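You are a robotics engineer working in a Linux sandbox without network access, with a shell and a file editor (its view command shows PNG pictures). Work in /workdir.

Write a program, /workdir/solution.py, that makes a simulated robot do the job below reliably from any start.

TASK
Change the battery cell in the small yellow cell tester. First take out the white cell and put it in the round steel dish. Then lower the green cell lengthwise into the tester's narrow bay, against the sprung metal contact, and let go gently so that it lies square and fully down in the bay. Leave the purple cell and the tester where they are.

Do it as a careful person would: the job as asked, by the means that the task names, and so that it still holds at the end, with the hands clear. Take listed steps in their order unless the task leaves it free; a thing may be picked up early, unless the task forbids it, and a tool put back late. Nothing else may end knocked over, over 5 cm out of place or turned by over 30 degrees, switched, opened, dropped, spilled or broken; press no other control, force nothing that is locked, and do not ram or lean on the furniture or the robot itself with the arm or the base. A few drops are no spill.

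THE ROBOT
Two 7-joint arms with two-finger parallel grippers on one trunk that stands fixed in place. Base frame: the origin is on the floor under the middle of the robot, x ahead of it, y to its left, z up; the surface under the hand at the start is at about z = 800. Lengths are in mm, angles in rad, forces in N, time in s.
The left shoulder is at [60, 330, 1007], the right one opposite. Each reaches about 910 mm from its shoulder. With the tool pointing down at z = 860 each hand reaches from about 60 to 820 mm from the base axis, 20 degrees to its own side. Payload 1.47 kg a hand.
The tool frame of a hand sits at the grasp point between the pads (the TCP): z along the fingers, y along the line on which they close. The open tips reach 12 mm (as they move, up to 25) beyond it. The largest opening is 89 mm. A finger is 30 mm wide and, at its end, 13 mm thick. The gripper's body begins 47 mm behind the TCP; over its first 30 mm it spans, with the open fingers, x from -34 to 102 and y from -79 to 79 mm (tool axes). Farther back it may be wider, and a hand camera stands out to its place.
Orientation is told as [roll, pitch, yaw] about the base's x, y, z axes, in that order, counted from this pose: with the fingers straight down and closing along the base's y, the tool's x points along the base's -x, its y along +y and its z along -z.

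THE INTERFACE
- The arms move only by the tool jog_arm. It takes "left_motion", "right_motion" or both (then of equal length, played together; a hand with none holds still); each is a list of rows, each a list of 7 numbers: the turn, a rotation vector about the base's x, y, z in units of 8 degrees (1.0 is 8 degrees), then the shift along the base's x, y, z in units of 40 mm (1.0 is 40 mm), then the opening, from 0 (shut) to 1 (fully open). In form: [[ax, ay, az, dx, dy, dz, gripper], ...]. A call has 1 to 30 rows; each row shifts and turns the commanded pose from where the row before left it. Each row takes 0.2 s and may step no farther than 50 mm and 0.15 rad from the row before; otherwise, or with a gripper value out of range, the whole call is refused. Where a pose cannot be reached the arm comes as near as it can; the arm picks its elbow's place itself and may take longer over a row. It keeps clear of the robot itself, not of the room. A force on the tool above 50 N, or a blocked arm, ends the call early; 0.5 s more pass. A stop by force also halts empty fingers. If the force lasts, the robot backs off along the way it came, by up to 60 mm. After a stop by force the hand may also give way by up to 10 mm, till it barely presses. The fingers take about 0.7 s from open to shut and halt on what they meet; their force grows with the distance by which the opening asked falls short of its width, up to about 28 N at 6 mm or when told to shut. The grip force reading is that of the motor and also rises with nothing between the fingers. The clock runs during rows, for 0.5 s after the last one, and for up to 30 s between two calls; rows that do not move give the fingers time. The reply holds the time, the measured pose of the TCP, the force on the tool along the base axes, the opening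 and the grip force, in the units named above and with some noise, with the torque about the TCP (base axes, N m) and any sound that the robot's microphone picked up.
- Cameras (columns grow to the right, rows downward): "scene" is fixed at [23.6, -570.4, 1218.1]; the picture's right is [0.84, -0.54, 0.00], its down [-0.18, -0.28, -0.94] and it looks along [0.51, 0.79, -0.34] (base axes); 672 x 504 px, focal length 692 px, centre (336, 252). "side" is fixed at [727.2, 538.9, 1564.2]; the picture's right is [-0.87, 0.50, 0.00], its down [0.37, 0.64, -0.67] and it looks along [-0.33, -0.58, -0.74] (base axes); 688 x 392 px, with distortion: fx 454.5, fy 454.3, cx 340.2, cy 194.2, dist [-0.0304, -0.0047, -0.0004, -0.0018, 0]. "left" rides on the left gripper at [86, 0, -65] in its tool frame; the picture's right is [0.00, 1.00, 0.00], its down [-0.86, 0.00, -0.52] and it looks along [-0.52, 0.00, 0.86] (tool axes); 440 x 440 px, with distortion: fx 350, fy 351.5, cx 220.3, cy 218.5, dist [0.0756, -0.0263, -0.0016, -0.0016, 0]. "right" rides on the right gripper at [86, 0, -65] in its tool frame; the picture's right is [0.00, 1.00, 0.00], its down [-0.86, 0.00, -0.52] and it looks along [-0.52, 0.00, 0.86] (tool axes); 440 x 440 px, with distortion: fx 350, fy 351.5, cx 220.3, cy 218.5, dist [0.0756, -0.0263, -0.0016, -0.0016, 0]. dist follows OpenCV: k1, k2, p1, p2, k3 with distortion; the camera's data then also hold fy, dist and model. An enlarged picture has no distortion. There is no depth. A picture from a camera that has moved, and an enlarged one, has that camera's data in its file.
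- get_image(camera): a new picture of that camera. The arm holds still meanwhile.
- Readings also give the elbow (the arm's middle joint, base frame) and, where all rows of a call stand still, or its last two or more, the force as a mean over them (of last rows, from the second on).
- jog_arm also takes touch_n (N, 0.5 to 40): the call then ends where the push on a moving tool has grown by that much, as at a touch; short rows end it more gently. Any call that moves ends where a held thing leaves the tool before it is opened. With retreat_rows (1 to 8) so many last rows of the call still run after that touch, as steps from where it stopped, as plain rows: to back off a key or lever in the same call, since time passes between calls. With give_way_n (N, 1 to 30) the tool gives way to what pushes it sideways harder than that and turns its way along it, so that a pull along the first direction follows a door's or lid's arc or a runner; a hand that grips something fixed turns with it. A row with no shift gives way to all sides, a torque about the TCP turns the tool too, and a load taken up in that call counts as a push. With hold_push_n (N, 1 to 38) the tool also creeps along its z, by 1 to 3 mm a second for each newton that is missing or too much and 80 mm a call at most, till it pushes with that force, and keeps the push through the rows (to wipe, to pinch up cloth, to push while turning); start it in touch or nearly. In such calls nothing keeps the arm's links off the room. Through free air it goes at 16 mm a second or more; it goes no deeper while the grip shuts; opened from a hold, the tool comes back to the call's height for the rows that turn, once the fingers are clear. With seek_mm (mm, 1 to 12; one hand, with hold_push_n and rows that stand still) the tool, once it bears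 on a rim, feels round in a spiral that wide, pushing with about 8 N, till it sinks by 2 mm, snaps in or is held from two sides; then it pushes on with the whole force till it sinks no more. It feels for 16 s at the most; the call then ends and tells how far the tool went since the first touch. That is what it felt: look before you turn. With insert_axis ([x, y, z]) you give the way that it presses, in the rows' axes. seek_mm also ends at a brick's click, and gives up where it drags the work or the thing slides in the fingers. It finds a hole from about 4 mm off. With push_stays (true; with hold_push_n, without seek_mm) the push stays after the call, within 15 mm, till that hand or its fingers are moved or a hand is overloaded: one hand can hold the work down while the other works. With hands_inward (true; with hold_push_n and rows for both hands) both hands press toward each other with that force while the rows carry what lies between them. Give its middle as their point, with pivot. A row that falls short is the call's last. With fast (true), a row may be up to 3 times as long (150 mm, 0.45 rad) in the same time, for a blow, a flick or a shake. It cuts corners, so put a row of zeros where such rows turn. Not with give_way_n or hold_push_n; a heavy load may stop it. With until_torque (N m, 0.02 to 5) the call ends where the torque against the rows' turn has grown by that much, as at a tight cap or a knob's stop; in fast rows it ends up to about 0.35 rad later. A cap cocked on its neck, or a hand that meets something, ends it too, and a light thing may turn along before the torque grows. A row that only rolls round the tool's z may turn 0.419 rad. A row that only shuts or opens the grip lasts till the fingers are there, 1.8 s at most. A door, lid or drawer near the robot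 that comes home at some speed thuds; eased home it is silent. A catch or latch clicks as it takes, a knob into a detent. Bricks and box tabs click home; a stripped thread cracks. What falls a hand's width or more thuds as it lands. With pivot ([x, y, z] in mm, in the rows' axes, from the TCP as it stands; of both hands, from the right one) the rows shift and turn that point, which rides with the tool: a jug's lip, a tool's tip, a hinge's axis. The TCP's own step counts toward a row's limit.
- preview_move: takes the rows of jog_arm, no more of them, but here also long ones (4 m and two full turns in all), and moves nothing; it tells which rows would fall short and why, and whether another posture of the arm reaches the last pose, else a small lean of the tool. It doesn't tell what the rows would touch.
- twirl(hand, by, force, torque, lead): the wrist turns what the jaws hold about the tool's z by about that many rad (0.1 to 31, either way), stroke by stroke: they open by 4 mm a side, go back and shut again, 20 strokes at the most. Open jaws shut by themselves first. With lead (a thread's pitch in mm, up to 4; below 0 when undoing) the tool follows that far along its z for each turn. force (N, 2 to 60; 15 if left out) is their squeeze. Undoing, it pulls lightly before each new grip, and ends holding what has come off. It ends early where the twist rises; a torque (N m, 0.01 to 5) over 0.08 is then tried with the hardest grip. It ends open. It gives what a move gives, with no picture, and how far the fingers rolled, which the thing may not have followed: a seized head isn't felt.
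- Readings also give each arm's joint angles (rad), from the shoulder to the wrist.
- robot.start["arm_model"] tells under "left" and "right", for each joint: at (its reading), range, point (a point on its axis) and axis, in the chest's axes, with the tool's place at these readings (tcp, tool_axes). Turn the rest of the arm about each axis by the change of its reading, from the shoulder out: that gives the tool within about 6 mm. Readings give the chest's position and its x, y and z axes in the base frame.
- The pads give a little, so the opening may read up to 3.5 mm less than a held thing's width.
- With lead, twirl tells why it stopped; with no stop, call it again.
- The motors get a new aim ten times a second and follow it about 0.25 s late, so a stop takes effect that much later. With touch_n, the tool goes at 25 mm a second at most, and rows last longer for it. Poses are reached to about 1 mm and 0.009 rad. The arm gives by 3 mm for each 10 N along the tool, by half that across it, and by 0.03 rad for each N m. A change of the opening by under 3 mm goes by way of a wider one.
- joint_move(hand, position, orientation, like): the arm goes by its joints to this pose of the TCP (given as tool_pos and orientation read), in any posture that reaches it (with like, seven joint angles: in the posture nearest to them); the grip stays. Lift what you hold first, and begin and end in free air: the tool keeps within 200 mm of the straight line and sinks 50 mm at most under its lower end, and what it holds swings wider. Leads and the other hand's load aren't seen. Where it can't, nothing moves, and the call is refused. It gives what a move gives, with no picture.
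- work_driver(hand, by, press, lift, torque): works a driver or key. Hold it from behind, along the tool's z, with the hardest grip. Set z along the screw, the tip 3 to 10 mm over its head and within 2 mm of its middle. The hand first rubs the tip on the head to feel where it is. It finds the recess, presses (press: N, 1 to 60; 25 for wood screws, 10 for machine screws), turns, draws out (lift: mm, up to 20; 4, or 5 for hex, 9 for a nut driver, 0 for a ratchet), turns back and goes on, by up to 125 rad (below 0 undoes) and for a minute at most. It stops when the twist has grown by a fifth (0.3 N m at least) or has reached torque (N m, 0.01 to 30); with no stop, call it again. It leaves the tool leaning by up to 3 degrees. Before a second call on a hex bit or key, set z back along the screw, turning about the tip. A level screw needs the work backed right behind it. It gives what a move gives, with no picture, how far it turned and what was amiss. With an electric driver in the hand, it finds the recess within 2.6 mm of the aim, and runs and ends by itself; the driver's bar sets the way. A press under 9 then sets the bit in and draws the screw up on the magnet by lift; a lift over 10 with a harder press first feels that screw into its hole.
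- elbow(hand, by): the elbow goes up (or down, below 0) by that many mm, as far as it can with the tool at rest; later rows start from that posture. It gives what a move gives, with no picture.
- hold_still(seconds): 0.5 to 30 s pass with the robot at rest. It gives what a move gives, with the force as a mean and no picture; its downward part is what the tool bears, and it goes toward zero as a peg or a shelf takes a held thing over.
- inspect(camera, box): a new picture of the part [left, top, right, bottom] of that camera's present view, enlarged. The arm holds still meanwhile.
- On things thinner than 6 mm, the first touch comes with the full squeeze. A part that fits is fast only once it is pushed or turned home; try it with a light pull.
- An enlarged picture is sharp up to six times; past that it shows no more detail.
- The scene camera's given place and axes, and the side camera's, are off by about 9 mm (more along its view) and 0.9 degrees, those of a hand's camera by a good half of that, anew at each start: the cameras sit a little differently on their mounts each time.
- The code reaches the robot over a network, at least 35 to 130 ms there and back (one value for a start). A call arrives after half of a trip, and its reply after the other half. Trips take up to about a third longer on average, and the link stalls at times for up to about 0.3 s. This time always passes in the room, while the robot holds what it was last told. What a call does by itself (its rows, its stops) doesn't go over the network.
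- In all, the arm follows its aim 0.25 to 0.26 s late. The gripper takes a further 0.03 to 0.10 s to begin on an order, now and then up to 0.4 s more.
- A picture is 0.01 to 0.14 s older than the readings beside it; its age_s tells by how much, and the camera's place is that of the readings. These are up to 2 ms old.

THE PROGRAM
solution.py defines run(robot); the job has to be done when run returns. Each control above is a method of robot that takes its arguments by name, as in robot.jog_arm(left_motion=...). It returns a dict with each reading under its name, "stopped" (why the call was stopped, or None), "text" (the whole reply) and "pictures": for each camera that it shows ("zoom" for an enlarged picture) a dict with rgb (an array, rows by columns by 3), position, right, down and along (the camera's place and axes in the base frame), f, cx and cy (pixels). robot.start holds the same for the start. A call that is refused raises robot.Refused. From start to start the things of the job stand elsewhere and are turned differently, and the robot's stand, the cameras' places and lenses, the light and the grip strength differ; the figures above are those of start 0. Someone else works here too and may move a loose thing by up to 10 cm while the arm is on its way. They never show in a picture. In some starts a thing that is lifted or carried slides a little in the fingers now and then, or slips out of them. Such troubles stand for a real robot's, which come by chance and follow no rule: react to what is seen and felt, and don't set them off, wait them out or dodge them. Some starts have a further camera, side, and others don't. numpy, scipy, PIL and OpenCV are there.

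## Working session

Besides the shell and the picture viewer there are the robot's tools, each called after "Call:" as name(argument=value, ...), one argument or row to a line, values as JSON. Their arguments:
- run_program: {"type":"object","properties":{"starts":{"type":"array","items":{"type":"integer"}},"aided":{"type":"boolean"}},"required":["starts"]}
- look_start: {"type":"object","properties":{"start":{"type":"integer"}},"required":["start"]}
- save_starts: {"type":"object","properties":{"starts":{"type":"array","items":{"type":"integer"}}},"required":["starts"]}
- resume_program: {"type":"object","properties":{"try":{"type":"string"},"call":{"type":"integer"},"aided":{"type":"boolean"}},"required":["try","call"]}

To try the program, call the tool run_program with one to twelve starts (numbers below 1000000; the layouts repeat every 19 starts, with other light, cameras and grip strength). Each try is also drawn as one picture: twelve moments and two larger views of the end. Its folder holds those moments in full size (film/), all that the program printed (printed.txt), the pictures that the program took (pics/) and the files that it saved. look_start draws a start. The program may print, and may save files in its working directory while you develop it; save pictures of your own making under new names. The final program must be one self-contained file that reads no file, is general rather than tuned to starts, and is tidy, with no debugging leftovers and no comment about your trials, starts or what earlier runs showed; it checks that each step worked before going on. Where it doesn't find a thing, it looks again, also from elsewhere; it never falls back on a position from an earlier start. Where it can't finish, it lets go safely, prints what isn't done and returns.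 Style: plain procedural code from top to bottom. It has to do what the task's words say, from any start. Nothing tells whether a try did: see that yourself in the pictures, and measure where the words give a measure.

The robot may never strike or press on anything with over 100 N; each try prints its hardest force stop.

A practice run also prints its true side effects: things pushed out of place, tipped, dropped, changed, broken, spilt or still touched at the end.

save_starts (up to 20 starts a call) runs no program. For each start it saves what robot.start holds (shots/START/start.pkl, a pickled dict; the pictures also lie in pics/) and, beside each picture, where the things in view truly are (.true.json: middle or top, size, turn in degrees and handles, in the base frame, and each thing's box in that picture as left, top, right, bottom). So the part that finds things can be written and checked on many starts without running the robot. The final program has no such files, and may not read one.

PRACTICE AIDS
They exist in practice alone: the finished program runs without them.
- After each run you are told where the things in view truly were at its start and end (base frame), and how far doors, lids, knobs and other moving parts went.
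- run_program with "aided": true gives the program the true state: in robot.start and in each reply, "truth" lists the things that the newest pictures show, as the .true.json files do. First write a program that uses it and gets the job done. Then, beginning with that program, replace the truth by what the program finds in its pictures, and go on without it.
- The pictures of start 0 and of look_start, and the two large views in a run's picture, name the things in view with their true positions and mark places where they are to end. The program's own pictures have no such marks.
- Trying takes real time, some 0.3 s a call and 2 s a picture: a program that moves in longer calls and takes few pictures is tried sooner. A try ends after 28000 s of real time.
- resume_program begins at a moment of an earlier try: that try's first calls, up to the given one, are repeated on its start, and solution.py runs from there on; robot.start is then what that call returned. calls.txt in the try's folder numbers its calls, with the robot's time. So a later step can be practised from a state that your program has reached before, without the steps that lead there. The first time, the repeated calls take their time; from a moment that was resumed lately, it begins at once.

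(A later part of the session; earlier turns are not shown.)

```bash
cd /workdir && cat mk.sh && wc -l src/*.py && cat src/a_head.py src/b_see.py
```

```text
#!/bin/bash
# mk.sh [extra files]: build solution.py from the parts
cd /workdir && cat src/a_head.py src/b_see.py src/c_move.py src/d_task.py "$@" > solution.py && python -m py_compile solution.py && wc -l solution.py
  138 src/a_head.py
  289 src/b_see.py
  332 src/c_move.py
  237 src/d_task.py
  996 total
"""Change the cell in the yellow tester, with the left arm and its hand camera.

Lengths are in mm and angles in degrees. A pose of the hand is [x, y, z, roll, pitch, yaw].
"""
from types import SimpleNamespace

import cv2
import numpy as np
from scipy.interpolate import RegularGridInterpolator
from scipy.ndimage import map_coordinates
from scipy.optimize import least_squares
from scipy.spatial import cKDTree
from scipy.spatial.transform import Rotation

UP = np.array([0.0, 0.0, 1.0])
RAISE = np.array([0.0, 0.0, 1.0, 0.0, 0.0, 0.0])
ATTEMPTS = 15

# The left arm and its hand.
SHOULDER = np.array([60.0, 330.0, 1007.0])
WRIST_BACK, WRIST_ASIDE, ARM_REACH = 247.0, 76.0, 640.0
ELBOW_OUT_JOINTS = [0.6, 0.2, -0.1, 1.5, 0.0, 1.6, -2.4]
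LEAST_YAW = -15.0
RIGHT_HAND_REST = np.array([330.0, -380.0, 1100.0])
TOOL_AT_ZERO = np.diag([-1.0, 1.0, -1.0])
CAMERA_PLACE = np.array([86.5, 0.0, -65.5])
CAMERA_AXES = np.array([[0, 1, 0], [-0.856, 0, -0.517], [-0.517, 0, 0.856]])
PICTURE = 440
FULL_OPENING = 89.0
FINGER_HALF_WIDTH, FINGER_THICKNESS, FINGERTIP = 15.0, 13.0, 25.3
TURNING_ROOM = 130.0
# Points on the outline of the open fingers, their links, the hand's body and its camera, in the tool's axes.
HAND_OUTLINE = np.array([(x, side * y, z) for side in (-1, 1) for x, y, z in [
    (0, 57, 10), (0, 87, -50), (0, 87, -85), (37, 52, -45), (-37, 52, -45), (37, 52, -140), (-37, 52, -140),
    (-57, 15, -80), (70, 15, -80), (108, 15, -55)]])
# A held cell's axis lies this far beyond the TCP; with less than the least depth the tips land on the bay's rails.
GRIP_DEPTH, LEAST_DEPTH = 23.0, 22.3

# Grasps by the sides and by the ends, best first: turn against the cell, offset of the cell along the tool's x,
# opening, and depth of the cell's axis beyond the TCP.
SIDE_GRASPS = [(0, 0, 30, GRIP_DEPTH)] + [(0, offset, 22, GRIP_DEPTH) for offset in (0, 12, -12, 24, -24)]
END_GRASPS = [(turn, offset, 60, 20.0) for turn in (90, 75, 105) for offset in (0, 6, -6, 11, -11)]
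GRASPS = [(turn + back, *rest) for turn, *rest in SIDE_GRASPS + END_GRASPS for back in (0, 180)]
# Views of the tester for calibrating the camera: yaw, tilt, distance, and how far to its side the camera aims.
CALIBRATION_VIEWS = [(10, 0, 280, 0), (10, -25, 170, 0), (10, -18, 170, 50), (90, 0, 170, 55), (90, 0, 170, -55),
                     (90, 40, 170, 0), (170, 30, 170, 50), (170, 30, 170, -50)]

# The bench, the height allowed for large things on it, heights of the TCP, and a grid of places to search.
BENCH, TALL = 800.0, 180.0
OVER_TESTER_HEIGHT, CARRY_HEIGHT, FREE_HEIGHT = 70.0, 88.0, 200.0
SURVEY_STEP = 1.5
SEARCH_GRID = [(540, 50), (420, -60), (440, 210), (620, -70), (620, 280), (330, 80), (720, 130)]

# The cells. Stations run along the axis toward the + end; a part is (colour weights, from, to).
CELL_RADIUS, CELL_HALF = 7.05, 25.2
LABEL_START, LABEL_END, BAND_END = -24.2, 14.7, 23.1
GREEN = SimpleNamespace(name="green", parts=[((-1, 1, 0), LABEL_START, LABEL_END), ((-0.3, 0, 1), LABEL_END, BAND_END)])
WHITE = SimpleNamespace(name="white", parts=[((-0.5, 0, 1), -23.9, 23.9)])

# The tester: across the bay, along it from the fixed + contact, and above the deck.
DECK = 16.0
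CASE_MIDDLE, CASE_HALF = np.array([-9.2, 25.7, 0.0]), np.array([37.5, 45.0])
DISPLAY_MIDDLE, DISPLAY_SIZE = np.array([-31.2, 40.6, 1.75]), np.array([16.15, 44.15, 0.0])
DISPLAY_CORNERS = np.array([[-1, -1, 0], [-1, 1, 0], [1, 1, 0], [1, -1, 0]]) * DISPLAY_SIZE / 2
DISPLAY_COLOUR = np.array([1.0, 1.08, 1.01])
CONTACTS = np.array([(u, v, 0.0) for u in range(-10, 11, 2) for v in (-3, 0, 48, 52, 56, 60, 62)])
SEAT = np.array([0.0, CELL_HALF, CELL_RADIUS])
BAY_VIEW = np.array([0.0, 42.0, 0.0])
# The way of the + nub into the bay: gap to the fixed contact, height, and slope of the cell.
NUB_APPROACH = [(3.5, 25, 18), (3.5, 10, 18), (0.3, 10, 18)]
NUB_SWING = [(0, 10, 16), (-0.4, 9.8, 14), (-0.8, 9.5, 12), (-0.8, 9.3, 10), (-0.6, 9.1, 8), (0, 9, 6),
             (0.4, 8.8, 4), (0.6, 8.6, 2), (0.6, 8.5, 0)]
NUB_DOWN = [(0.6, 2, 0)]

# The dish, above the bench.
DISH_RADIUS, DISH_RIM, DISH_FLOOR, DISH_FLOOR_RADIUS = 73.5, 42.0, 14.0, 55.0


# ---------------------------------------------------------------- geometry

def heading(yaw):
    return np.array([np.cos(np.radians(yaw)), np.sin(np.radians(yaw)), 0.0])


def bearing(vector):
    return np.degrees(np.arctan2(vector[1], vector[0]))


def tool_axes(angles):
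    return Rotation.from_euler("xyz", angles, degrees=True).as_matrix() @ TOOL_AT_ZERO


def tester_axes(tester):
    """A tester pose is the foot of its fixed contact and its turn; these are its axes as rows."""
    return np.array([heading(tester[3]), heading(tester[3] + 90), UP])


def from_tester(tester, points):
    return tester[:3] + points @ tester_axes(tester)


def to_tester(tester, points):
    return (points - tester[:3]) @ tester_axes(tester).T


def mounted(view, mount):
    """The view with its camera placed by a correction of the mount: a shift and a turn."""
    view = SimpleNamespace(**vars(view))
    view.origin = view.place + view.axes @ (CAMERA_PLACE + mount[:3])
    view.rows = CAMERA_AXES @ (view.axes @ Rotation.from_rotvec(mount[3:]).as_matrix()).T
    return view


def project(view, points):
    seen = (points - view.origin) @ view.rows.T
    return view.centre + view.f * seen[..., :2] / np.maximum(seen[..., 2:], 1.0)


def on_plane(view, pixels, height):
    flat = (pixels - view.centre) / view.f
    rays = np.concatenate([flat, np.ones_like(flat[..., :1])], axis=-1) @ view.rows
    return view.origin + rays * (height - view.origin[2]) / np.minimum(rays[..., 2:], -0.05)


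def in_picture(pixels):
    return (pixels.min(axis=-1) > 3) & (pixels.max(axis=-1) < PICTURE - 4)


def level_grid(middle, half, step):
    ticks = np.arange(-half, half + step / 2, step)
    x, y = np.meshgrid(ticks, ticks)
    return middle + np.dstack([x, y, 0 * x])


def cell_surface(middle, axis, front, stations, angles):
    """Points on a cell's side at these stations and angles round from the direction `front`."""
    ring = np.cos(angles)[..., None] * front + np.sin(angles)[..., None] * np.cross(axis, front)
    return middle + stations[..., None] * axis + CELL_RADIUS * ring


# ---------------------------------------------------------------- reading pictures

def colours_at(view, points):
    """Red, green and blue that the picture shows at a grid of points."""
    pixels = project(view, points).astype(np.float32)
    return np.moveaxis(cv2.remap(view.rgb, pixels, None, cv2.INTER_LINEAR, borderMode=cv2.BORDER_REPLICATE), 2, 0)


def edge_offsets(image, pixels, normals, reach):
    """Along each outward normal: where the image falls most steeply, and how steeply."""
    steps = np.arange(-reach, reach + 0.1, 0.25)
    probes = pixels[:, None] + steps[:, None] * normals[:, None]
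    values = map_coordinates(image, [probes[..., 1], probes[..., 0]], order=1, mode="nearest")
    fall = -np.gradient(values, 0.25, axis=1)
    strength = fall.max(axis=1)
    near = np.abs(steps - steps[fall.argmax(axis=1), None]) < 2.5
    weights = np.clip(fall - 0.4 * strength[:, None], 0, None) * near + 1e-9
    return weights @ steps / weights.sum(axis=1), strength


def morph(image, operation, pixels):
    size = 2 * int(pixels / 2) + 1
    disc = cv2.getStructuringElement(cv2.MORPH_ELLIPSE, (size, size))
    return cv2.morphologyEx(image.astype(np.uint8), operation, disc)


def blobs(mask, least):
    """Pixel lists of the mask's connected parts, largest first."""
    _, labels, stats, _ = cv2.connectedComponentsWithStats(mask.astype(np.uint8), connectivity=4)
    order = 1 + np.argsort(-stats[1:, cv2.CC_STAT_AREA])
    return [np.argwhere(labels == k)[:, ::-1] for k in order if stats[k, cv2.CC_STAT_AREA] >= least]


def footprint(view, pixels, height):
    """Middle, length, width and direction of the rectangle that pixels cover on a level plane."""
    outline = on_plane(view, cv2.convexHull(pixels.astype(np.int32))[:, 0].astype(float), height)
    middle, (length, width), angle = cv2.minAreaRect(outline[:, :2].astype(np.float32))
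    if length < width:
        length, width, angle = width, length, angle + 90
    return np.r_[middle, height], length, width, angle


def spot_case(bot, view):
    """Middle of the tester's yellow case, or None."""
    red, green, blue = np.moveaxis(view.rgb, 2, 0)
    yellow = (blue < 0.58 * green) & (green > 0.55 * red) & (green < 1.02 * red) & (blue < 0.5 * red) & (red > 60)
    for pixels in blobs(morph(morph(yellow, cv2.MORPH_OPEN, 3), cv2.MORPH_CLOSE, 7), 300):
        middle, length, width, _ = footprint(view, pixels, bot.bench + DECK)
        if 55 < length < 140 and 30 < width < 120:
            return middle
    return None


def sharpen_corners(image, corners, reach):
    """Corners of a bright quadrangle from lines fitted to its edges, and how far the edges scatter."""
    lines, scatter = [], 0.0
    for start, end in zip(np.roll(corners, 1, axis=0), corners):
        normal = np.array([end[1] - start[1], start[0] - end[0]]) / np.linalg.norm(end - start)
        normal *= np.sign(normal @ (start - corners.mean(axis=0)))
        pixels = np.linspace(start, end, 40)[4:-4]
        offsets, _ = edge_offsets(image, pixels, np.tile(normal, (len(pixels), 1)), reach)
        pixels = pixels + offsets[:, None] * normal
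        dx, dy, x, y = cv2.fitLine(pixels.astype(np.float32), cv2.DIST_WELSCH, 0.5, 0.01, 0.01).ravel()
        lines.append([-dy, dx, dy * x - dx * y])
        scatter = max(scatter, np.percentile(np.abs((pixels - [x, y]) @ [-dy, dx]), 70))
    crossings = np.cross(lines, np.roll(lines, -1, axis=0))
    return crossings[:, :2] / crossings[:, 2:], scatter


def spot_display(bot, view):
    """The tester's display: its corner pixels, its colour and the tester pose that they give; or None."""
    case = spot_case(bot, view)
    if case is None:
        return None
    height = bot.bench + DECK + DISPLAY_MIDDLE[2]
    red, green, blue = np.moveaxis(view.rgb, 2, 0)
    for level in (110, 150, 80, 190, 55):
        for pixels in blobs((green > 0.9 * red) & (blue > 0.62 * green) & (green > level), 500):
            middle, length, width, angle = footprint(view, pixels, height)
            if not (36 < length < 54 and 12.5 < width < 20 and 10 < np.linalg.norm(middle - case) < 42):
                continue
            turn = angle + (90 if heading(angle + 90) @ (case - middle) > 0 else -90)
            outline = DISPLAY_CORNERS * [width / DISPLAY_SIZE[0], length / DISPLAY_SIZE[1], 0]
            corners = project(view, from_tester(np.r_[middle, turn], outline))
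            for reach in (4, 2.5):
                corners, scatter = sharpen_corners(green, corners, reach)
            if scatter < 0.35 and in_picture(corners).all():
                places = on_plane(view, corners, height)
                turn = bearing(places[1] + places[2] - places[0] - places[3]) - 90
                tester = np.r_[from_tester(np.r_[places.mean(axis=0), turn], -DISPLAY_MIDDLE), turn]
                colour = np.median(view.rgb[pixels[:, 1], pixels[:, 0]], axis=0)
                return SimpleNamespace(view=view, corners=corners, colour=colour, tester=tester)
    return None


def spot_dish(bot, view):
    """Middle of the dish's floor, found as a grey disc with bench round its rim; or None."""
    middle = on_plane(view, view.centre, bot.bench + DISH_RIM)
    grid = level_grid(middle, int(0.9 * np.linalg.norm(view.origin - middle)), 1.0)
    red, _, blue = colours_at(view, grid) + 1
    grey = np.clip((blue / red - bot.bench_tint[1] - 0.07) / 0.05, -1, 1)
    grey *= in_picture(project(view, grid)) & (red > 45)
    radius = np.linalg.norm(level_grid(np.zeros(3), 85, 1.0), axis=2) - DISH_RADIUS
    inside, rim, outside = (
        cv2.filter2D(grey, -1, zone / zone.sum(), borderType=cv2.BORDER_CONSTANT)
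        for zone in (radius < 0, np.abs(radius + 4) < 4, np.abs(radius - 6) < 4))
    best = np.unravel_index(np.argmax(inside + rim - 2 * outside), grey.shape)
    if min(inside[best], rim[best]) < 0.35 or outside[best] > -0.25:
        return None
    return np.r_[grid[best][:2], bot.bench + DISH_FLOOR]


def dish_holds_cell(view, dish):
    """Whether a cell's black print shows on the smooth floor of the dish."""
    step = 0.4
    middle = dish + 12 * UP
    grid = level_grid(middle, 60, step)
    light = colours_at(view, grid).mean(axis=0)
    marks = morph(light, cv2.MORPH_BLACKHAT, 3 / step) > 0.15 * light + 6
    inside = np.linalg.norm(grid - middle, axis=2) < DISH_FLOOR_RADIUS - 5
    return (marks & inside).sum() * step ** 2 > 8


def cell_outline(view, middle, axis, first, last):
    """Pixels on the outline of a cell's side between two stations, and their outward normals."""
    front = view.origin - middle
    front = front - (front @ axis) * axis
    limit = np.arccos(min(0.5, CELL_RADIUS / np.linalg.norm(front)))
    front = front / np.linalg.norm(front)
    arc = np.linspace(-0.75, 0.75, 15) * limit
    run = np.arange(first + 1.5, last - 1.0, 1.5)
    stations = np.r_[np.full(len(arc), first), np.full(len(arc), last), run, run]
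    angles = np.r_[arc, arc, np.full(len(run), -limit), np.full(len(run), limit)]
    on_arc = np.arange(len(angles)) < 2 * len(arc)
    outline, onward, inward = project(view, cell_surface(
        middle, axis, front,
        np.array([stations, stations + 0.1 * ~on_arc, np.where(on_arc, (first + last) / 2, stations)]),
        np.array([angles, angles + 0.01 * on_arc, angles * on_arc])))
    normals = (onward - outline)[:, ::-1] * [1, -1] / np.linalg.norm(onward - outline, axis=1, keepdims=True)
    return outline, normals * np.sign((normals * (outline - inward)).sum(axis=1, keepdims=True))


def fit_cell(views, kind, middle, axis, slack, reaches=(3.0, 1.5, 0.8)):
    """Fit a cell to its edges in the views; slack is how far its height may differ from the guess."""
    side = np.cross(UP, axis)
    swing = np.array([side, np.cross(axis, side)]) / np.linalg.norm(side)
    parts = [(view, view.rgb @ np.float32(colour), first, last) for view in views for colour, first, last in kind.parts]
    scale = views[0].f / np.linalg.norm(views[0].origin - middle)

    def pose(x):
        turned = axis + x[3:] @ swing / CELL_HALF
        return middle + x[:3], turned / np.linalg.norm(turned)

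    def misses(x, edges, normals, clear):
        pixels = np.vstack([cell_outline(view, *pose(x), first, last)[0] for view, _, first, last in parts])
        return np.r_[((pixels - edges) * normals).sum(axis=1)[clear] / scale, 0.3 * x[[2, 4]] / slack]

    x = np.zeros(5)
    for reach in reaches:
        found = []
        for view, image, first, last in parts:
            pixels, normals = cell_outline(view, *pose(x), first, last)
            offsets, strength = edge_offsets(image, pixels, normals, max(3.0, reach * scale))
            found.append((pixels + offsets[:, None] * normals, normals, (strength > 4) & in_picture(pixels)))
        edges, normals, clear = map(np.concatenate, zip(*found))
        fit = least_squares(misses, x, args=(edges, normals, clear), loss="soft_l1", f_scale=reach / 10, max_nfev=12)
        x = fit.x
    cell = SimpleNamespace(match=(np.abs(fit.fun[:-2]) < 0.2 + 0.6 / scale).sum() / len(clear))
    cell.middle, cell.axis = pose(x)
    return cell


def is_green(red, green, blue):
    return (green - red > 0.12 * (green + red) + 4) & (green > 1.12 * blue)


def over_tester(bot, places):
    return (np.abs(to_tester(bot.tester, places) - CASE_MIDDLE)[..., :2] < CASE_HALF).all(axis=-1)


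def resting_height(bot, place):
    """Height of the axis of a cell that lies level at this place."""
    if over_tester(bot, place):
        return bot.bench + DECK + CELL_RADIUS
    if np.linalg.norm((place - bot.dish)[:2]) < DISH_FLOOR_RADIUS:
        return bot.bench + DISH_FLOOR + CELL_RADIUS
    return bot.bench + CELL_RADIUS


def label_masks(view, kind):
    red, green, blue = np.moveaxis(view.rgb, 2, 0)
    if kind is GREEN:
        return [is_green(red, green, blue)]
    pale = (blue > 0.86 * red) & (blue < 1.15 * red) & (np.abs(green - red) < 0.045 * red + 1)
    return [pale & (green > level) for level in (75, 120, 170, 45)]


def on_pale_thing(bot, view, pixels):
    """Whether a patch is the tester's display or a part of the dish."""
    display = to_tester(bot.tester, footprint(view, pixels, bot.bench + DECK)[0]) - DISPLAY_MIDDLE
    dish = footprint(view, pixels, bot.bench + DISH_RIM)[0] - bot.dish
    return np.hypot(*display[:2]) < 4 or np.hypot(*dish[:2]) < DISH_RADIUS + 2


def spot_cells(bot, view, kind, near):
    """Rough middles and axes of the patches that could be this cell's label, nearest first."""
    _, first, last = kind.parts[0]
    on_deck = bot.bench + DECK + CELL_RADIUS
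    scale = view.f / np.linalg.norm(view.origin - on_plane(view, view.centre, on_deck))
    guesses = []
    for mask in label_masks(view, kind):
        solid = morph(morph(mask, cv2.MORPH_CLOSE, 4 * scale), cv2.MORPH_OPEN, 4.5 * scale)
        for pixels in blobs(solid, 90 * scale ** 2):
            height = resting_height(bot, footprint(view, pixels, on_deck)[0])
            middle, length, width, angle = footprint(view, pixels, height)
            axis = heading(angle)
            overhang = CELL_RADIUS * (middle - view.origin) @ axis / (view.origin[2] - height)
            if not (0.6 < length / (last - first + abs(overhang)) < 1.35 and 6 < width < 26):
                continue
            if not in_picture(pixels).all() or kind is WHITE and on_pale_thing(bot, view, pixels):
                continue
            middle = middle - axis * overhang / 2
            if kind is GREEN and silver_at(view, middle, -axis) > silver_at(view, middle, axis):
                axis = -axis
            middle = middle - axis * (first + last) / 2
            if all(np.linalg.norm(middle - other) > 10 for other, _ in guesses):
                guesses.append((middle, axis))
    return sorted(guesses, key=lambda guess: np.linalg.norm(guess[0] - near))


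def silver_at(view, label_middle, way):
    """How much the picture looks like a green cell's silver + band just beyond this end of its label."""
    stations, angles = np.meshgrid(np.linspace(21, 26.5, 6), np.linspace(-0.9, 0.9, 9))
    red, _, blue = colours_at(view, cell_surface(label_middle, way, UP, stations, angles))
    return np.percentile(blue - 0.6 * red, 65)


def label_ends(view, depth):
    """Stations at which the label of a held green cell seems to end, were its axis at this depth; or None."""
    stations, angles = np.meshgrid(np.arange(-42, 30, 0.1), np.linspace(-0.45, 0.45, 9))
    surface = cell_surface(view.place + depth * view.axes[:, 2], view.axes[:, 0], -view.axes[:, 2], stations, angles)
    red, green, blue = colours_at(view, surface)
    label = np.flatnonzero(is_green(red, green, blue).mean(axis=0) > 0.5)
    if len(label) < 100 or label[0] < 15 or label[-1] > stations.shape[1] - 16:
        return None
    rise = np.gradient((green - red).mean(axis=0))
    ends = []
    for index, sign in ((label[0], 1), (label[-1], -1)):
        near = slice(index - 12, index + 13)
        weights = np.clip(sign * rise[near] - 0.4 * (sign * rise[near]).max(), 1e-9, None)
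        ends.append(weights @ stations[0, near] / weights.sum())
    return np.array(ends)


def survey(bot, view, middle, half):
    """A grid on the bench round a place, where the view shows bare wood, and where the tester and the dish stand."""
    grid = level_grid(np.r_[middle[:2], bot.bench], half, SURVEY_STEP)
    red, green, blue = colours_at(view, grid) + 1
    greener, bluer = green / red - bot.bench_tint[0], blue / red - bot.bench_tint[1]
    light = red / (np.median(view.rgb[..., 0]) + 1)
    # Wide surveys must catch clear glass and grey walls in the shade; close ones must let the wood's sheen pass.
    sheen = 0.09 * np.minimum(light, 1) ** 2 + 0.01 if half > 100 else 0.125
    taken = (greener > 0.08) | (greener < -0.15) | (bluer > sheen) | (light < 0.28)
    bare = (morph(taken, cv2.MORPH_OPEN, 5) == 0) & in_picture(project(view, grid))
    return grid, bare, over_tester(bot, grid) | (np.linalg.norm((grid - bot.dish)[..., :2], axis=2) < DISH_RADIUS + 14)


def clutter(bot, view, middle, half):
    """Points of the bench round a place that aren't free."""
    grid, bare, known = survey(bot, view, middle, half)
    return grid[known | ~bare]


def is_on_bench(bot, view, place):
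    """Whether a good share of what is round a place is bench, tester or dish, unlike on another appliance."""
    _, bare, known = survey(bot, view, place, 45)
    return np.mean(bare | known) > 0.33


def map_tall_things(bot, view, middle):
    """A function of places on the bench: their distance from the large things in the view, below 0 inside them."""
    grid, bare, known = survey(bot, view, middle, 180)
    taken = morph(~(bare | known) & in_picture(project(view, grid)), cv2.MORPH_CLOSE, 28 / SURVEY_STEP)
    large = morph(morph(taken, cv2.MORPH_OPEN, 48 / SURVEY_STEP), cv2.MORPH_DILATE, 20 / SURVEY_STEP) & taken
    outside, inside = (SURVEY_STEP * cv2.distanceTransform(mask, cv2.DIST_L2, 5) for mask in (1 - large, large))
    distance = np.minimum(outside, 200.0) - inside
    return RegularGridInterpolator((grid[0, :, 0], grid[:, 0, 1]), distance.T, bounds_error=False, fill_value=200)
```

```bash
cd /workdir && cat src/c_move.py
```

```text
# ---------------------------------------------------------------- moving the hand

def note_reading(bot, reply):
    bot.measured = np.r_[reply["left_tool_pos"], np.degrees(reply["left_orientation"])]
    bot.measured[5] = bot.pose[5] + (bot.measured[5] - bot.pose[5] + 180) % 360 - 180
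    bot.width = reply["left_gripper_width"]


def holding(bot):
    return bot.opening == 0 and bot.width > 8


def facing(yaw, tilt=0.0):
    """Angles of the hand, with the yaw in the range that the wrist covers; a tilt below 0 lowers the camera's side."""
    return np.array([0.0, tilt, (yaw - LEAST_YAW) % 360 + LEAST_YAW])


def overreach(pose):
    """How much farther from the shoulder the wrist would be than the arm can take it."""
    wrist = (pose[:3] - SHOULDER) @ tool_axes(pose[3:]) - [0, 0, WRIST_BACK]
    return max(0.0, np.hypot(np.hypot(*wrist[:2]) - WRIST_ASIDE, wrist[2]) - ARM_REACH)


def aim(point, target, angles, roll=True, pitch=True, least_lean=0):
    """Pose that puts a point of the tool on a target; it leans toward the shoulder where the reach demands it."""
    inward = heading(bearing(SHOULDER - target))
    bend = np.array([roll * -heading(angles[2] + 90) @ inward, pitch * heading(angles[2]) @ inward, 0])
    for lean in range(least_lean, 40):
        pose = np.r_[target - tool_axes(angles + lean * bend) @ point, angles + lean * bend]
        if not overreach(pose):
            break
    return pose


def hand_room(bot, pose):
    """How far the hand at this pose stays from the large things round the cell that was examined last."""
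    points = pose[:3] + HAND_OUTLINE @ tool_axes(pose[3:]).T
    return np.maximum(bot.tall_things(points[:, :2]), points[:, 2] - bot.bench - TALL).min()


def follow(bot, poses, step=30.0, rest=2, **options):
    """Take the hand through poses in steps of this length; whether it got to the last one."""
    path = [bot.pose]
    for pose in poses:
        change = pose - path[-1]
        count = np.ceil(max(1, np.linalg.norm(change[:3]) / step, np.linalg.norm(change[3:]) / 6.6))
        path.extend(np.linspace(path[-1], pose, int(count) + 1)[1:])
    path.extend(path[-1:] * rest)
    for first in range(1, len(path), 30):
        rows = []
        for pose in path[first:first + 30]:
            turn = Rotation.from_matrix(tool_axes(pose[3:]) @ tool_axes(bot.pose[3:]).T).as_rotvec(degrees=True)
            rows.append(np.r_[turn / 8, (pose - bot.pose)[:3] / 40, bot.opening / FULL_OPENING].round(6).tolist())
            bot.pose = pose
        reply = bot.robot.jog_arm(left_motion=rows, **options)
        note_reading(bot, reply)
        miss = bot.measured - bot.pose
        if reply["stopped"] or np.linalg.norm(miss) > 6:
            bot.pose = bot.measured
            if reply["stopped"] and not options and "left the tool" not in reply["stopped"]:
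                raise RuntimeError("the arm met an obstacle")
            return False
    if rest and np.linalg.norm(reply["left_ft_force"]) < 1.5:
        # The robot's own aim isn't reported: keep the reckoning of it close to the readings.
        bot.pose = bot.pose + miss * [0.3, 0.3, 0.3, 0.2, 0.2, 0.2]
    return True


def set_opening(bot, opening):
    bot.opening = opening
    follow(bot, [bot.pose], rest=3)


def trim(bot, pose):
    """Nudge the hand, which moves in steps of about 1 mm, until it reads close to a pose."""
    for _ in range(8):
        miss = (pose - bot.measured)[:3]
        if np.hypot(*miss[:2]) <= 1.0 and abs(miss[2]) <= 0.4:
            return
        follow(bot, [bot.pose + np.r_[0.5 * miss, 0, 0, 0]], rest=0)


def glide(bot, poses, step, **options):
    """Go straight from pose to pose, leaning on the way where the reach demands it."""
    way = [bot.pose]
    for pose in poses:
        change = pose - way[-1]
        count = 1 + int(max(np.linalg.norm(change[:3]) / 90, np.linalg.norm(change[3:]) / 19.5))
        way.extend(np.linspace(way[-1], pose, count + 1)[1:])
    return follow(bot, [aim(np.zeros(3), between[:3], between[3:]) for between in way[1:]], step, **options)


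def no_lower(pose, height):
    return pose + RAISE * max(0.0, height - pose[2])


def carry(bot, pose):
    """Lift the held cell clear and take it, in the same motion, to a pose or to the carrying height above it."""
    clear = bot.bench + (OVER_TESTER_HEIGHT if over_tester(bot, bot.pose[:3]) else CARRY_HEIGHT)
    lift = [no_lower(bot.pose, height) for height in np.arange(clear, bot.pose[2] + 3, -10)[::-1]]
    end = no_lower(pose, bot.bench + CARRY_HEIGHT)
    # Beside large things there is no room for the camera to swing round: come away from them first.
    away = [np.r_[end[:3], bot.pose[3:]]] if bot.tall_things(bot.pose[:2]) < TURNING_ROOM else []
    return glide(bot, lift + away + [end], 20)


def travel(bot, pose, opening=FULL_OPENING):
    """Go to a pose over the things on the bench; an empty hand takes this opening on the way and feels its way down."""
    if holding(bot):
        return carry(bot, pose)
    far = np.hypot(*(pose - bot.pose)[:2]) > 60 or abs(pose[5] - bot.pose[5]) > 30
    clear = bot.bench + (FREE_HEIGHT if far else OVER_TESTER_HEIGHT)
    if bot.pose[2] < clear - 5:
        glide(bot, [no_lower(bot.pose, clear)], 20)
    bot.opening = opening
    if far and not glide(bot, [no_lower(pose, clear)], 30):
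        return False
    if far and pose[2] >= clear or glide(bot, [pose], 10, touch_n=4):
        return True
    glide(bot, [bot.pose + 15 * RAISE], 10)
    return False


def lower(bot, pose, slow):
    """Feel the way down to a pose, slowly over the last stretch; whether it got there without a touch."""
    return (follow(bot, [pose + slow * RAISE], step=4, rest=0, touch_n=2.5)
            and follow(bot, [pose], step=1.5, touch_n=2.5))


def release(bot):
    set_opening(bot, bot.width + 9)
    follow(bot, [bot.pose + 30 * RAISE], step=8)


def get_ready(bot):
    """Take the right hand out of the way, and the left arm into a posture in which the wrist can turn all round."""
    way = RIGHT_HAND_REST - bot.robot.start["right_tool_pos"]
    count = int(np.linalg.norm(way) / 30) + 1
    bot.robot.jog_arm(right_motion=[[0, 0, 0, *(way / count / 40).tolist(), 1]] * count)
    for x, y in SEARCH_GRID:
        bot.pose = viewpoint(np.array([x, y, bot.bench]), 10, 12, 380)
        try:
            reply = bot.robot.joint_move(hand="left", position=bot.pose[:3].tolist(),
                                         orientation=np.radians(bot.pose[3:]).tolist(), like=ELBOW_OUT_JOINTS)
        except bot.robot.Refused:
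            continue
        note_reading(bot, reply)
        bot.pose = bot.measured
        return
    note_reading(bot, bot.robot.start)
    bot.pose = bot.measured


# ---------------------------------------------------------------- looking

def viewpoint(target, yaw, tilt, distance):
    """Pose from which the camera has a target in the middle of its picture."""
    return aim(CAMERA_PLACE + distance * CAMERA_AXES[2], target, facing(yaw, tilt))


def look(bot, target, half):
    """A view, free of distortion and colour cast, of what lies within `half` of a target."""
    lens = bot.robot.start["pictures"]["left"]
    view = mounted(SimpleNamespace(place=bot.measured[:3], axes=tool_axes(bot.measured[3:]), f=lens["f"],
                                   centre=np.array([lens["cx"], lens["cy"]])), bot.mount)
    size = int(min(PICTURE, 2 * half * view.f / np.linalg.norm(target - view.origin)))
    left, top = np.clip(project(view, target) - size / 2, 0, PICTURE - size).astype(int).tolist()
    picture = bot.robot.inspect(camera="left", box=[left, top, left + size, top + size])["pictures"]["zoom"]
    view.f, view.centre = picture["f"], np.array([picture["cx"], picture["cy"]])
    balanced = np.minimum(picture["rgb"] / bot.white, 255 / bot.white.max())
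    view.rgb = cv2.GaussianBlur(balanced.astype(np.float32), (0, 0), 0.8)
    return view


def look_at(bot, target, yaw, tilt, distance, half):
    travel(bot, viewpoint(target, yaw, tilt, distance))
    return look(bot, target, half)


def search_plan(bot, last_seen):
    """Places and yaws for wide views: where a thing was last seen, then all over the bench, each from two sides."""
    places = [np.array([x, y, bot.bench]) for x, y in SEARCH_GRID]
    first = places.pop(0) if last_seen is None else np.r_[last_seen[:2], bot.bench]
    places.sort(key=lambda place: np.linalg.norm(place - first))
    return [(first, 10), (first, 90)] + [(place, yaw) for yaw in (10, 90) for place in places]


def find_tester(bot):
    """Look round for the tester and note roughly how it lies; the wide view that showed it."""
    for place, yaw in search_plan(bot, bot.tester):
        overview = look_at(bot, place, yaw, 12, 380, 380)
        case = spot_case(bot, overview)
        display = None if case is None else spot_display(bot, look_at(bot, case, yaw, 0, 280, 100))
        if display:
            bot.tester = display.tester
            return overview
    raise RuntimeError("the tester wasn't found")


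def corner_misses(unknowns, displays):
    corners = from_tester(unknowns[6:], DISPLAY_MIDDLE + DISPLAY_CORNERS)
    return np.ravel([project(mounted(display.view, unknowns[:6]), corners) - display.corners for display in displays])


def calibrate(bot):
    """Find the tester and, from views of its display, the camera's mount, the bench's height and the colour cast."""
    for _ in range(3):
        overview = find_tester(bot)
        displays = []
        for yaw, tilt, distance, aside in CALIBRATION_VIEWS:
            case = from_tester(bot.tester, CASE_MIDDLE)
            travel(bot, viewpoint(case + aside * heading(yaw + 90), yaw, tilt, distance))
            display = spot_display(bot, look(bot, case, 62))
            if display:
                displays.append(display)
                bot.tester = display.tester
        if len(displays) < 5:
            continue
        fit = least_squares(corner_misses, np.r_[bot.mount, bot.tester], args=(displays,), x_scale="jac")
        if np.sqrt(np.mean(fit.fun ** 2)) < 1.5:
            bot.mount, bot.tester, bot.bench = fit.x[:6], fit.x[6:], fit.x[8] - DECK
            bot.white = np.median([display.colour / display.colour[0] for display in displays], axis=0) / DISPLAY_COLOUR
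            colours = overview.rgb.reshape(-1, 3) / bot.white + 1
            bot.bench_tint = np.median(colours[:, 1:] / colours[:, :1], axis=0)
            return
    raise RuntimeError("the views of the tester don't agree")


def look_at_bay(bot, tilt):
    return look_at(bot, from_tester(bot.tester, BAY_VIEW), bot.tester[3] + 90, tilt, 165, 62)


def measure_tester(bot):
    """Measure the tester's pose afresh for the cell in the hand, and look round for it if it has gone."""
    for _ in range(3):
        for tilt in (0, 10, -8):
            display = spot_display(bot, look_at_bay(bot, tilt))
            if not holding(bot):
                return
            if display:
                moved = np.linalg.norm((display.tester - bot.tester)[:2])
                bot.tester = display.tester
                if moved < 8:
                    return
        find_tester(bot)
    raise RuntimeError("the tester couldn't be measured")


def find_dish(bot):
    for place, yaw in search_plan(bot, bot.dish):
        dish = spot_dish(bot, look_at(bot, place, yaw, 12, 380, 380))
        dish = None if dish is None else spot_dish(bot, look_at(bot, dish, 90, 10, 240, 240))
        if dish is not None:
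            bot.dish = dish
            return
    raise RuntimeError("the dish wasn't found")


def measure_dish(bot, yaw, tilt, distance):
    """Measure the dish's place afresh from above it, and look round for it if it has gone; the view of it."""
    for _ in range(4):
        view = look_at(bot, bot.dish, yaw, tilt, distance, 105)
        dish = spot_dish(bot, view)
        if dish is None:
            find_dish(bot)
            continue
        moved, bot.dish = np.linalg.norm(dish - bot.dish), dish
        if moved < 8:
            return view
    raise RuntimeError("the dish couldn't be measured")


def look_closely(bot, target, yaw, tilt, half):
    """A view from close by, or from above the large things where they leave the hand no room."""
    for distance in (167, 310, 380):
        if hand_room(bot, viewpoint(target, yaw, tilt, distance)) > 12:
            break
    return look_at(bot, target, yaw, tilt, distance, half)


def examine(bot, kind, middle, axis):
    """Survey the bench round a cell, then measure it from above and along its axis; None if it isn't there."""
    bot.overview = look_at(bot, middle, 10, 12, 310, 310)
    bot.tall_things = map_tall_things(bot, bot.overview, middle)
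    yaw = bearing(-axis) if kind is GREEN else (bearing(axis) - LEAST_YAW) % 180 + LEAST_YAW
    above = look_closely(bot, middle, yaw, 25, 66)
    guesses = spot_cells(bot, above, kind, middle)
    if not guesses:
        return None
    cell = fit_cell([above], kind, *guesses[0], 0.02)
    if kind is WHITE and cell.axis @ heading(yaw) > 0:
        cell.axis = -cell.axis
    along = look_closely(bot, cell.middle, bearing(-cell.axis), 0, 62)
    cell = fit_cell([above, along], kind, cell.middle, cell.axis, 10, (6, 3, 1.5, 0.8))
    height = cell.middle[2] - resting_height(bot, cell.middle)
    if cell.match < 0.5 or height < -3:
        return None
    level = abs(height) < 1.5 and abs(cell.axis[2]) < 0.06
    if level:
        cell = fit_cell([along], kind, cell.middle - height * UP, heading(bearing(cell.axis)), 0.02, (1.5, 0.8))
    cell.level, cell.view = level, above
    return cell


def find_cell(bot, kind):
    """Look for a cell, first where it was last seen or held, and measure it."""
    for place, yaw in search_plan(bot, bot.last_place.get(kind.name)):
        overview = look_at(bot, place, yaw, 12, 310, 310)
        for middle, axis in spot_cells(bot, overview, kind, place)[:5]:
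            cell = is_on_bench(bot, overview, middle) and examine(bot, kind, middle, axis)
            if cell:
                bot.last_place[kind.name] = cell.middle
                return cell
    raise RuntimeError(f"the {kind.name} cell wasn't found")


def label_in_hand(bot, depth):
    label = bot.measured[:3] + tool_axes(bot.measured[3:]) @ [-4, 0, depth - CELL_RADIUS]
    return label_ends(look(bot, label, 40), depth)


def place_in_hand(bot, grip):
    """The held cell's middle in the tool's axes, from how its label has moved since the grasp; or None."""
    ends = label_in_hand(bot, grip.middle[2]) if holding(bot) else None
    if ends is None:
        return None
    camera = CAMERA_PLACE + bot.mount[:3]
    nearer = np.ptp(grip.ends) / np.ptp(ends)
    seen = camera + nearer * ([ends[1], 0, grip.middle[2] - CELL_RADIUS] - camera)
    return np.array([grip.middle[0] + seen[0] - grip.ends[1], 0, seen[2] + CELL_RADIUS])
```

```bash
cd /workdir && cat src/d_task.py
```

```text
# ---------------------------------------------------------------- handling the cells

def obstacles_round(bot, cell, view, half):
    """Points round a cell that the fingertips have to keep off."""
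    points = from_tester(bot.tester, CONTACTS)
    if resting_height(bot, cell.middle) > bot.bench + CELL_RADIUS:
        return points
    taken = clutter(bot, view, cell.middle, half)
    behind = on_plane(view, project(view, cell.middle), bot.bench)
    along, across, _ = np.abs((taken - behind) @ tool_axes([0, 0, bearing(cell.axis)])).T
    return np.vstack([points, taken[(along > CELL_HALF + 5) | (across > CELL_RADIUS + 3)]])


def finger_room(pose, depth, opening, obstacles, floor):
    """How far the fingertips stay from the obstacles, less a penalty where a lean makes them meet the floor early."""
    axes, half_span = tool_axes(pose[3:]), opening / 2 + FINGER_THICKNESS
    tips = pose[:3] + (depth + FINGERTIP - GRIP_DEPTH) * axes[:, 2]
    x, y, _ = np.abs((obstacles - tips) @ tool_axes([0, 0, pose[5]])).T
    early = max(0.0, floor - tips[2] + np.abs(axes[2, :2]) @ [FINGER_HALF_WIDTH, half_span])
    room = min(np.maximum(x - FINGER_HALF_WIDTH, y - half_span).min(), 3)
    return room - 1.5 * early - 20 * (depth + early > FINGERTIP)


def is_awkward(grasp):
    """Whether a grasp is askew or holds only one end of the cell."""
    return grasp[0] % 90 != 0 or abs(grasp[1]) > 12


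def choose_grasp(bot, cell):
    """The best of the grasps not yet in vain here that leaves fingers and hand room, and the pose for it."""
    obstacles = obstacles_round(bot, cell, cell.view, 54)
    target = np.r_[cell.middle[:2], resting_height(bot, cell.middle)]
    in_vain = [grasp for grasp, place in bot.failed_grasps if np.linalg.norm(place - cell.middle) < 6]
    choices = []
    for rank, grasp in enumerate(GRASPS):
        turn, offset, opening, depth = grasp
        drawback = 0.05 * rank + 4 * (is_awkward(grasp) + sum((old[0] == turn) + (old == grasp) for old in in_vain))
        for lean in (0, 8, 14, 19, 23, 27):
            pose = aim([offset, 0, depth], target, facing(bearing(-cell.axis) + turn), roll=False, least_lean=lean)
            room = finger_room(pose, depth, opening, obstacles, target[2] - CELL_RADIUS)
            room += np.interp(hand_room(bot, pose), [-50, 3, 12], [-100, 4, 7]) - overreach(pose)
            choices.append((room - 0.2 * abs(pose[4]) - drawback, grasp, pose))
    merit, grasp, pose = max(choices, key=lambda choice: choice[0])
    if merit < -45:
        raise RuntimeError("the cell lies where the hand can't get at it")
    return grasp, pose


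def draw_clear(bot, cell):
    """Slide the held cell over the bench toward its freer side, halfway to the next thing; whether there was room."""
    way = heading(bot.pose[5])
    offsets = obstacles_round(bot, cell, bot.overview, 130) - cell.middle
    ahead = offsets[np.abs(offsets @ np.cross(UP, way)) < bot.width / 2 + FINGER_THICKNESS + 6] @ way
    run = max((side * np.min(side * ahead[side * ahead > 14], initial=130) / 2 for side in (-1, 1)), key=abs)
    if abs(run) < 20 or resting_height(bot, cell.middle) > bot.bench + CELL_RADIUS:
        return False
    follow(bot, [bot.measured + 2.5 * RAISE], step=2)
    follow(bot, [bot.pose + np.r_[run * way, 0, 0, 0]], step=4, touch_n=5)
    release(bot)
    return True


def grasp_cell(bot, kind):
    """Find a cell and shut the fingers on it; how it is gripped, or None. A weak grip only draws the cell clear."""
    cell = find_cell(bot, kind)
    grasp, pose = choose_grasp(bot, cell)
    turn, offset, opening, _ = grasp
    lean = abs(pose[4])
    weak = is_awkward(grasp) or offset != 0 and lean > 10
    if travel(bot, pose - np.r_[53 * tool_axes(pose[3:])[:, 2], 0, 0, 0], opening):
        free = lower(bot, pose + 0.5 * RAISE, 5)
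        if free and lean < 10:
            trim(bot, pose)
        square = free and cell.level and turn == offset == 0 and lean < 2
        middle = (cell.middle - bot.measured[:3]) @ tool_axes(bot.measured[3:]) * [1, 0, 1]
        if middle[2] < FINGERTIP - 0.5:
            set_opening(bot, 0)
            if holding(bot):
                return None if weak and draw_clear(bot, cell) else SimpleNamespace(middle=middle, square=square)
            set_opening(bot, opening)
    bot.failed_grasps.append((grasp, cell.middle))
    return None


def set_down(bot, place):
    """Lower the held cell onto a surface at this place and let go; whether it met the surface there."""
    pose = aim([0, 0, GRIP_DEPTH + CELL_RADIUS], place, bot.pose[3:] * UP)
    if not carry(bot, pose) or lower(bot, pose - 8 * RAISE, 14):
        return False
    if not holding(bot) or bot.measured[2] > pose[2] + 20:
        return False
    release(bot)
    return True


def set_aside(bot):
    """Lay the held cell on the nearest stretch of bare bench."""
    middle = on_plane(bot.overview, bot.overview.centre, bot.bench)
    places = level_grid(middle, 130, 10).reshape(-1, 3)
    room, _ = cKDTree(clutter(bot, bot.overview, middle, 190)).query(places)
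    room = np.minimum(np.minimum(room, 60), bot.tall_things(places[:, :2]) - 60)
    way = np.linalg.norm(places - bot.measured[:3], axis=1) + 0.6 * np.linalg.norm(places - SHOULDER, axis=1)
    if not set_down(bot, places[np.argmax(room - 0.03 * way)]) and holding(bot):
        raise RuntimeError("there is no room to lay the cell down")


def move_white_to_dish(bot):
    """Carry the white cell to the dish until it is seen lying there."""
    bot.last_place["white"] = from_tester(bot.tester, SEAT)
    for _ in range(ATTEMPTS):
        if not grasp_cell(bot, WHITE):
            continue
        for _ in range(3):
            if holding(bot) and carry(bot, viewpoint(bot.dish, 90, 0, 165)):
                measure_dish(bot, 90, 0, 165)
                if holding(bot):
                    set_down(bot, bot.dish)
        if holding(bot):
            raise RuntimeError("the dish's floor wasn't reached")
        bot.last_place["white"] = bot.measured[:3]
        if any(dish_holds_cell(measure_dish(bot, yaw, 20, 200), bot.dish) for yaw in (90, 10)):
            return
    raise RuntimeError("the white cell couldn't be moved")


def nub_poses(bot, middle, steps):
    """Poses of the hand that take the + nub of the held cell through these steps into the bay."""
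    return [aim(middle + [CELL_HALF, 0, 0], from_tester(bot.tester, np.array([0, gap, height])),
                facing(bot.tester[3] + 90, -slope), pitch=False) for gap, height, slope in steps]


def press_home(bot):
    """Press the cell down into the bay, lightly, with the shut fingertips."""
    seat = from_tester(bot.tester, SEAT)
    pose = aim([0, 0, FINGERTIP + CELL_RADIUS], seat, facing(bot.tester[3] + 90), pitch=False)
    if travel(bot, pose + 35 * RAISE):
        set_opening(bot, 0)
        if follow(bot, [pose + 10 * RAISE], step=4, rest=0, touch_n=4):
            follow(bot, [pose - 4 * RAISE], step=0.6, touch_n=6)
        follow(bot, [pose + 35 * RAISE], step=8)


def lower_into_bay(bot, grip):
    """Set the + end at the fixed contact, swing the - end down the sprung one, and let go once the cell is down."""
    if not carry(bot, viewpoint(from_tester(bot.tester, BAY_VIEW), bot.tester[3] + 90, 0, 165)):
        return
    measure_tester(bot)
    if not holding(bot) or not follow(bot, nub_poses(bot, grip.middle, NUB_APPROACH[:1]), step=10):
        return
    middle = place_in_hand(bot, grip)
    if middle is None or np.abs(middle - [0, 0, GRIP_DEPTH]).max() > 3.5:
        return
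    if (follow(bot, nub_poses(bot, middle, NUB_APPROACH), step=3, touch_n=4)
            and follow(bot, nub_poses(bot, middle, NUB_SWING), step=3, touch_n=6)):
        follow(bot, nub_poses(bot, middle, NUB_DOWN), step=0.5, touch_n=2.5)
        if holding(bot):
            release(bot)
            bot.left_proud = middle[2] < LEAST_DEPTH


def ends_in_bay(bot):
    """The two ends of the green cell's axis in the tester's axes, or None if it doesn't lie along the bay."""
    views = [look_at_bay(bot, 0)]
    display = spot_display(bot, views[0])
    if display:
        bot.tester = display.tester
    seat = from_tester(bot.tester, SEAT)
    views += [look_at(bot, seat, bot.tester[3] + yaw, tilt, 165, 50) for yaw, tilt in ((90, 25), (10, -12))]
    cell = fit_cell(views, GREEN, seat, -heading(bot.tester[3] + 90), 10, (6, 3, 1.5, 0.8))
    ends = to_tester(bot.tester, cell.middle + np.outer([1, -1], CELL_HALF * cell.axis))
    inside = (np.abs(ends - SEAT + [[0, CELL_HALF, 0], [0, -CELL_HALF, 0]]) < [3.5, 3, 8]).all()
    return ends if cell.match > 0.6 and inside else None


def green_is_seated(bot):
    """Look whether the cell lies square and fully down in the bay; press it home if it stands proud there."""
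    for presses in range(3):
        ends = ends_in_bay(bot)
        if ends is None:
            return False
        if not bot.left_proud and ends[:, 2].max() < CELL_RADIUS + 0.6 + 0.3 * presses:
            return np.ptp(ends[:, 0]) < 3
        press_home(bot)
        bot.left_proud = False
    return False


def fit_for_bay(grip):
    """Whether the grip is square and the label showed in the hand where it was expected."""
    return grip.ends is not None and np.abs(grip.ends - grip.middle[0] - [LABEL_START, LABEL_END]).max() < 2


def move_green_to_bay(bot):
    """Carry the green cell to the bay until it is seen seated; a poor grip is mended by way of the bench."""
    for _ in range(ATTEMPTS):
        grip = grasp_cell(bot, GREEN)
        if not grip:
            continue
        grip.ends = label_in_hand(bot, grip.middle[2]) if grip.square else None
        if fit_for_bay(grip):
            lower_into_bay(bot, grip)
        if holding(bot):
            set_aside(bot)
        bot.last_place["green"] = bot.measured[:3]
        if np.hypot(*(to_tester(bot.tester, bot.measured[:3]) - SEAT)[:2]) < 30 and green_is_seated(bot):
            return
    raise RuntimeError("the green cell couldn't be seated")


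def withdraw(bot):
    """Put down whatever the hand still holds, gently, and take the hand clear."""
    if holding(bot):
        lower(bot, bot.pose + RAISE * (bot.bench + FINGERTIP - bot.pose[2]), 0)
        release(bot)
    travel(bot, viewpoint(np.r_[SEARCH_GRID[0], bot.bench], 10, 12, 380))


def run(robot):
    bot = SimpleNamespace(robot=robot, opening=FULL_OPENING, width=FULL_OPENING, mount=np.zeros(6), white=np.ones(3),
                          bench=BENCH, tester=None, dish=None, last_place={}, failed_grasps=[], left_proud=False)
    to_do = ["put the white cell in the dish", "seat the green cell in the tester's bay"]
    try:
        get_ready(bot)
        calibrate(bot)
        find_dish(bot)
        move_white_to_dish(bot)
        to_do.pop(0)
        move_green_to_bay(bot)
        print("Done: the white cell is in the dish and the green cell is seated in the bay.")
    except (RuntimeError, ValueError, robot.Refused) as trouble:
        print(f"Not done: {'; '.join(to_do)} ({trouble}).")
    try:
        withdraw(bot)
    except (RuntimeError, robot.Refused) as trouble:
        print(f"Not done: take the hand clear ({trouble}).")
```

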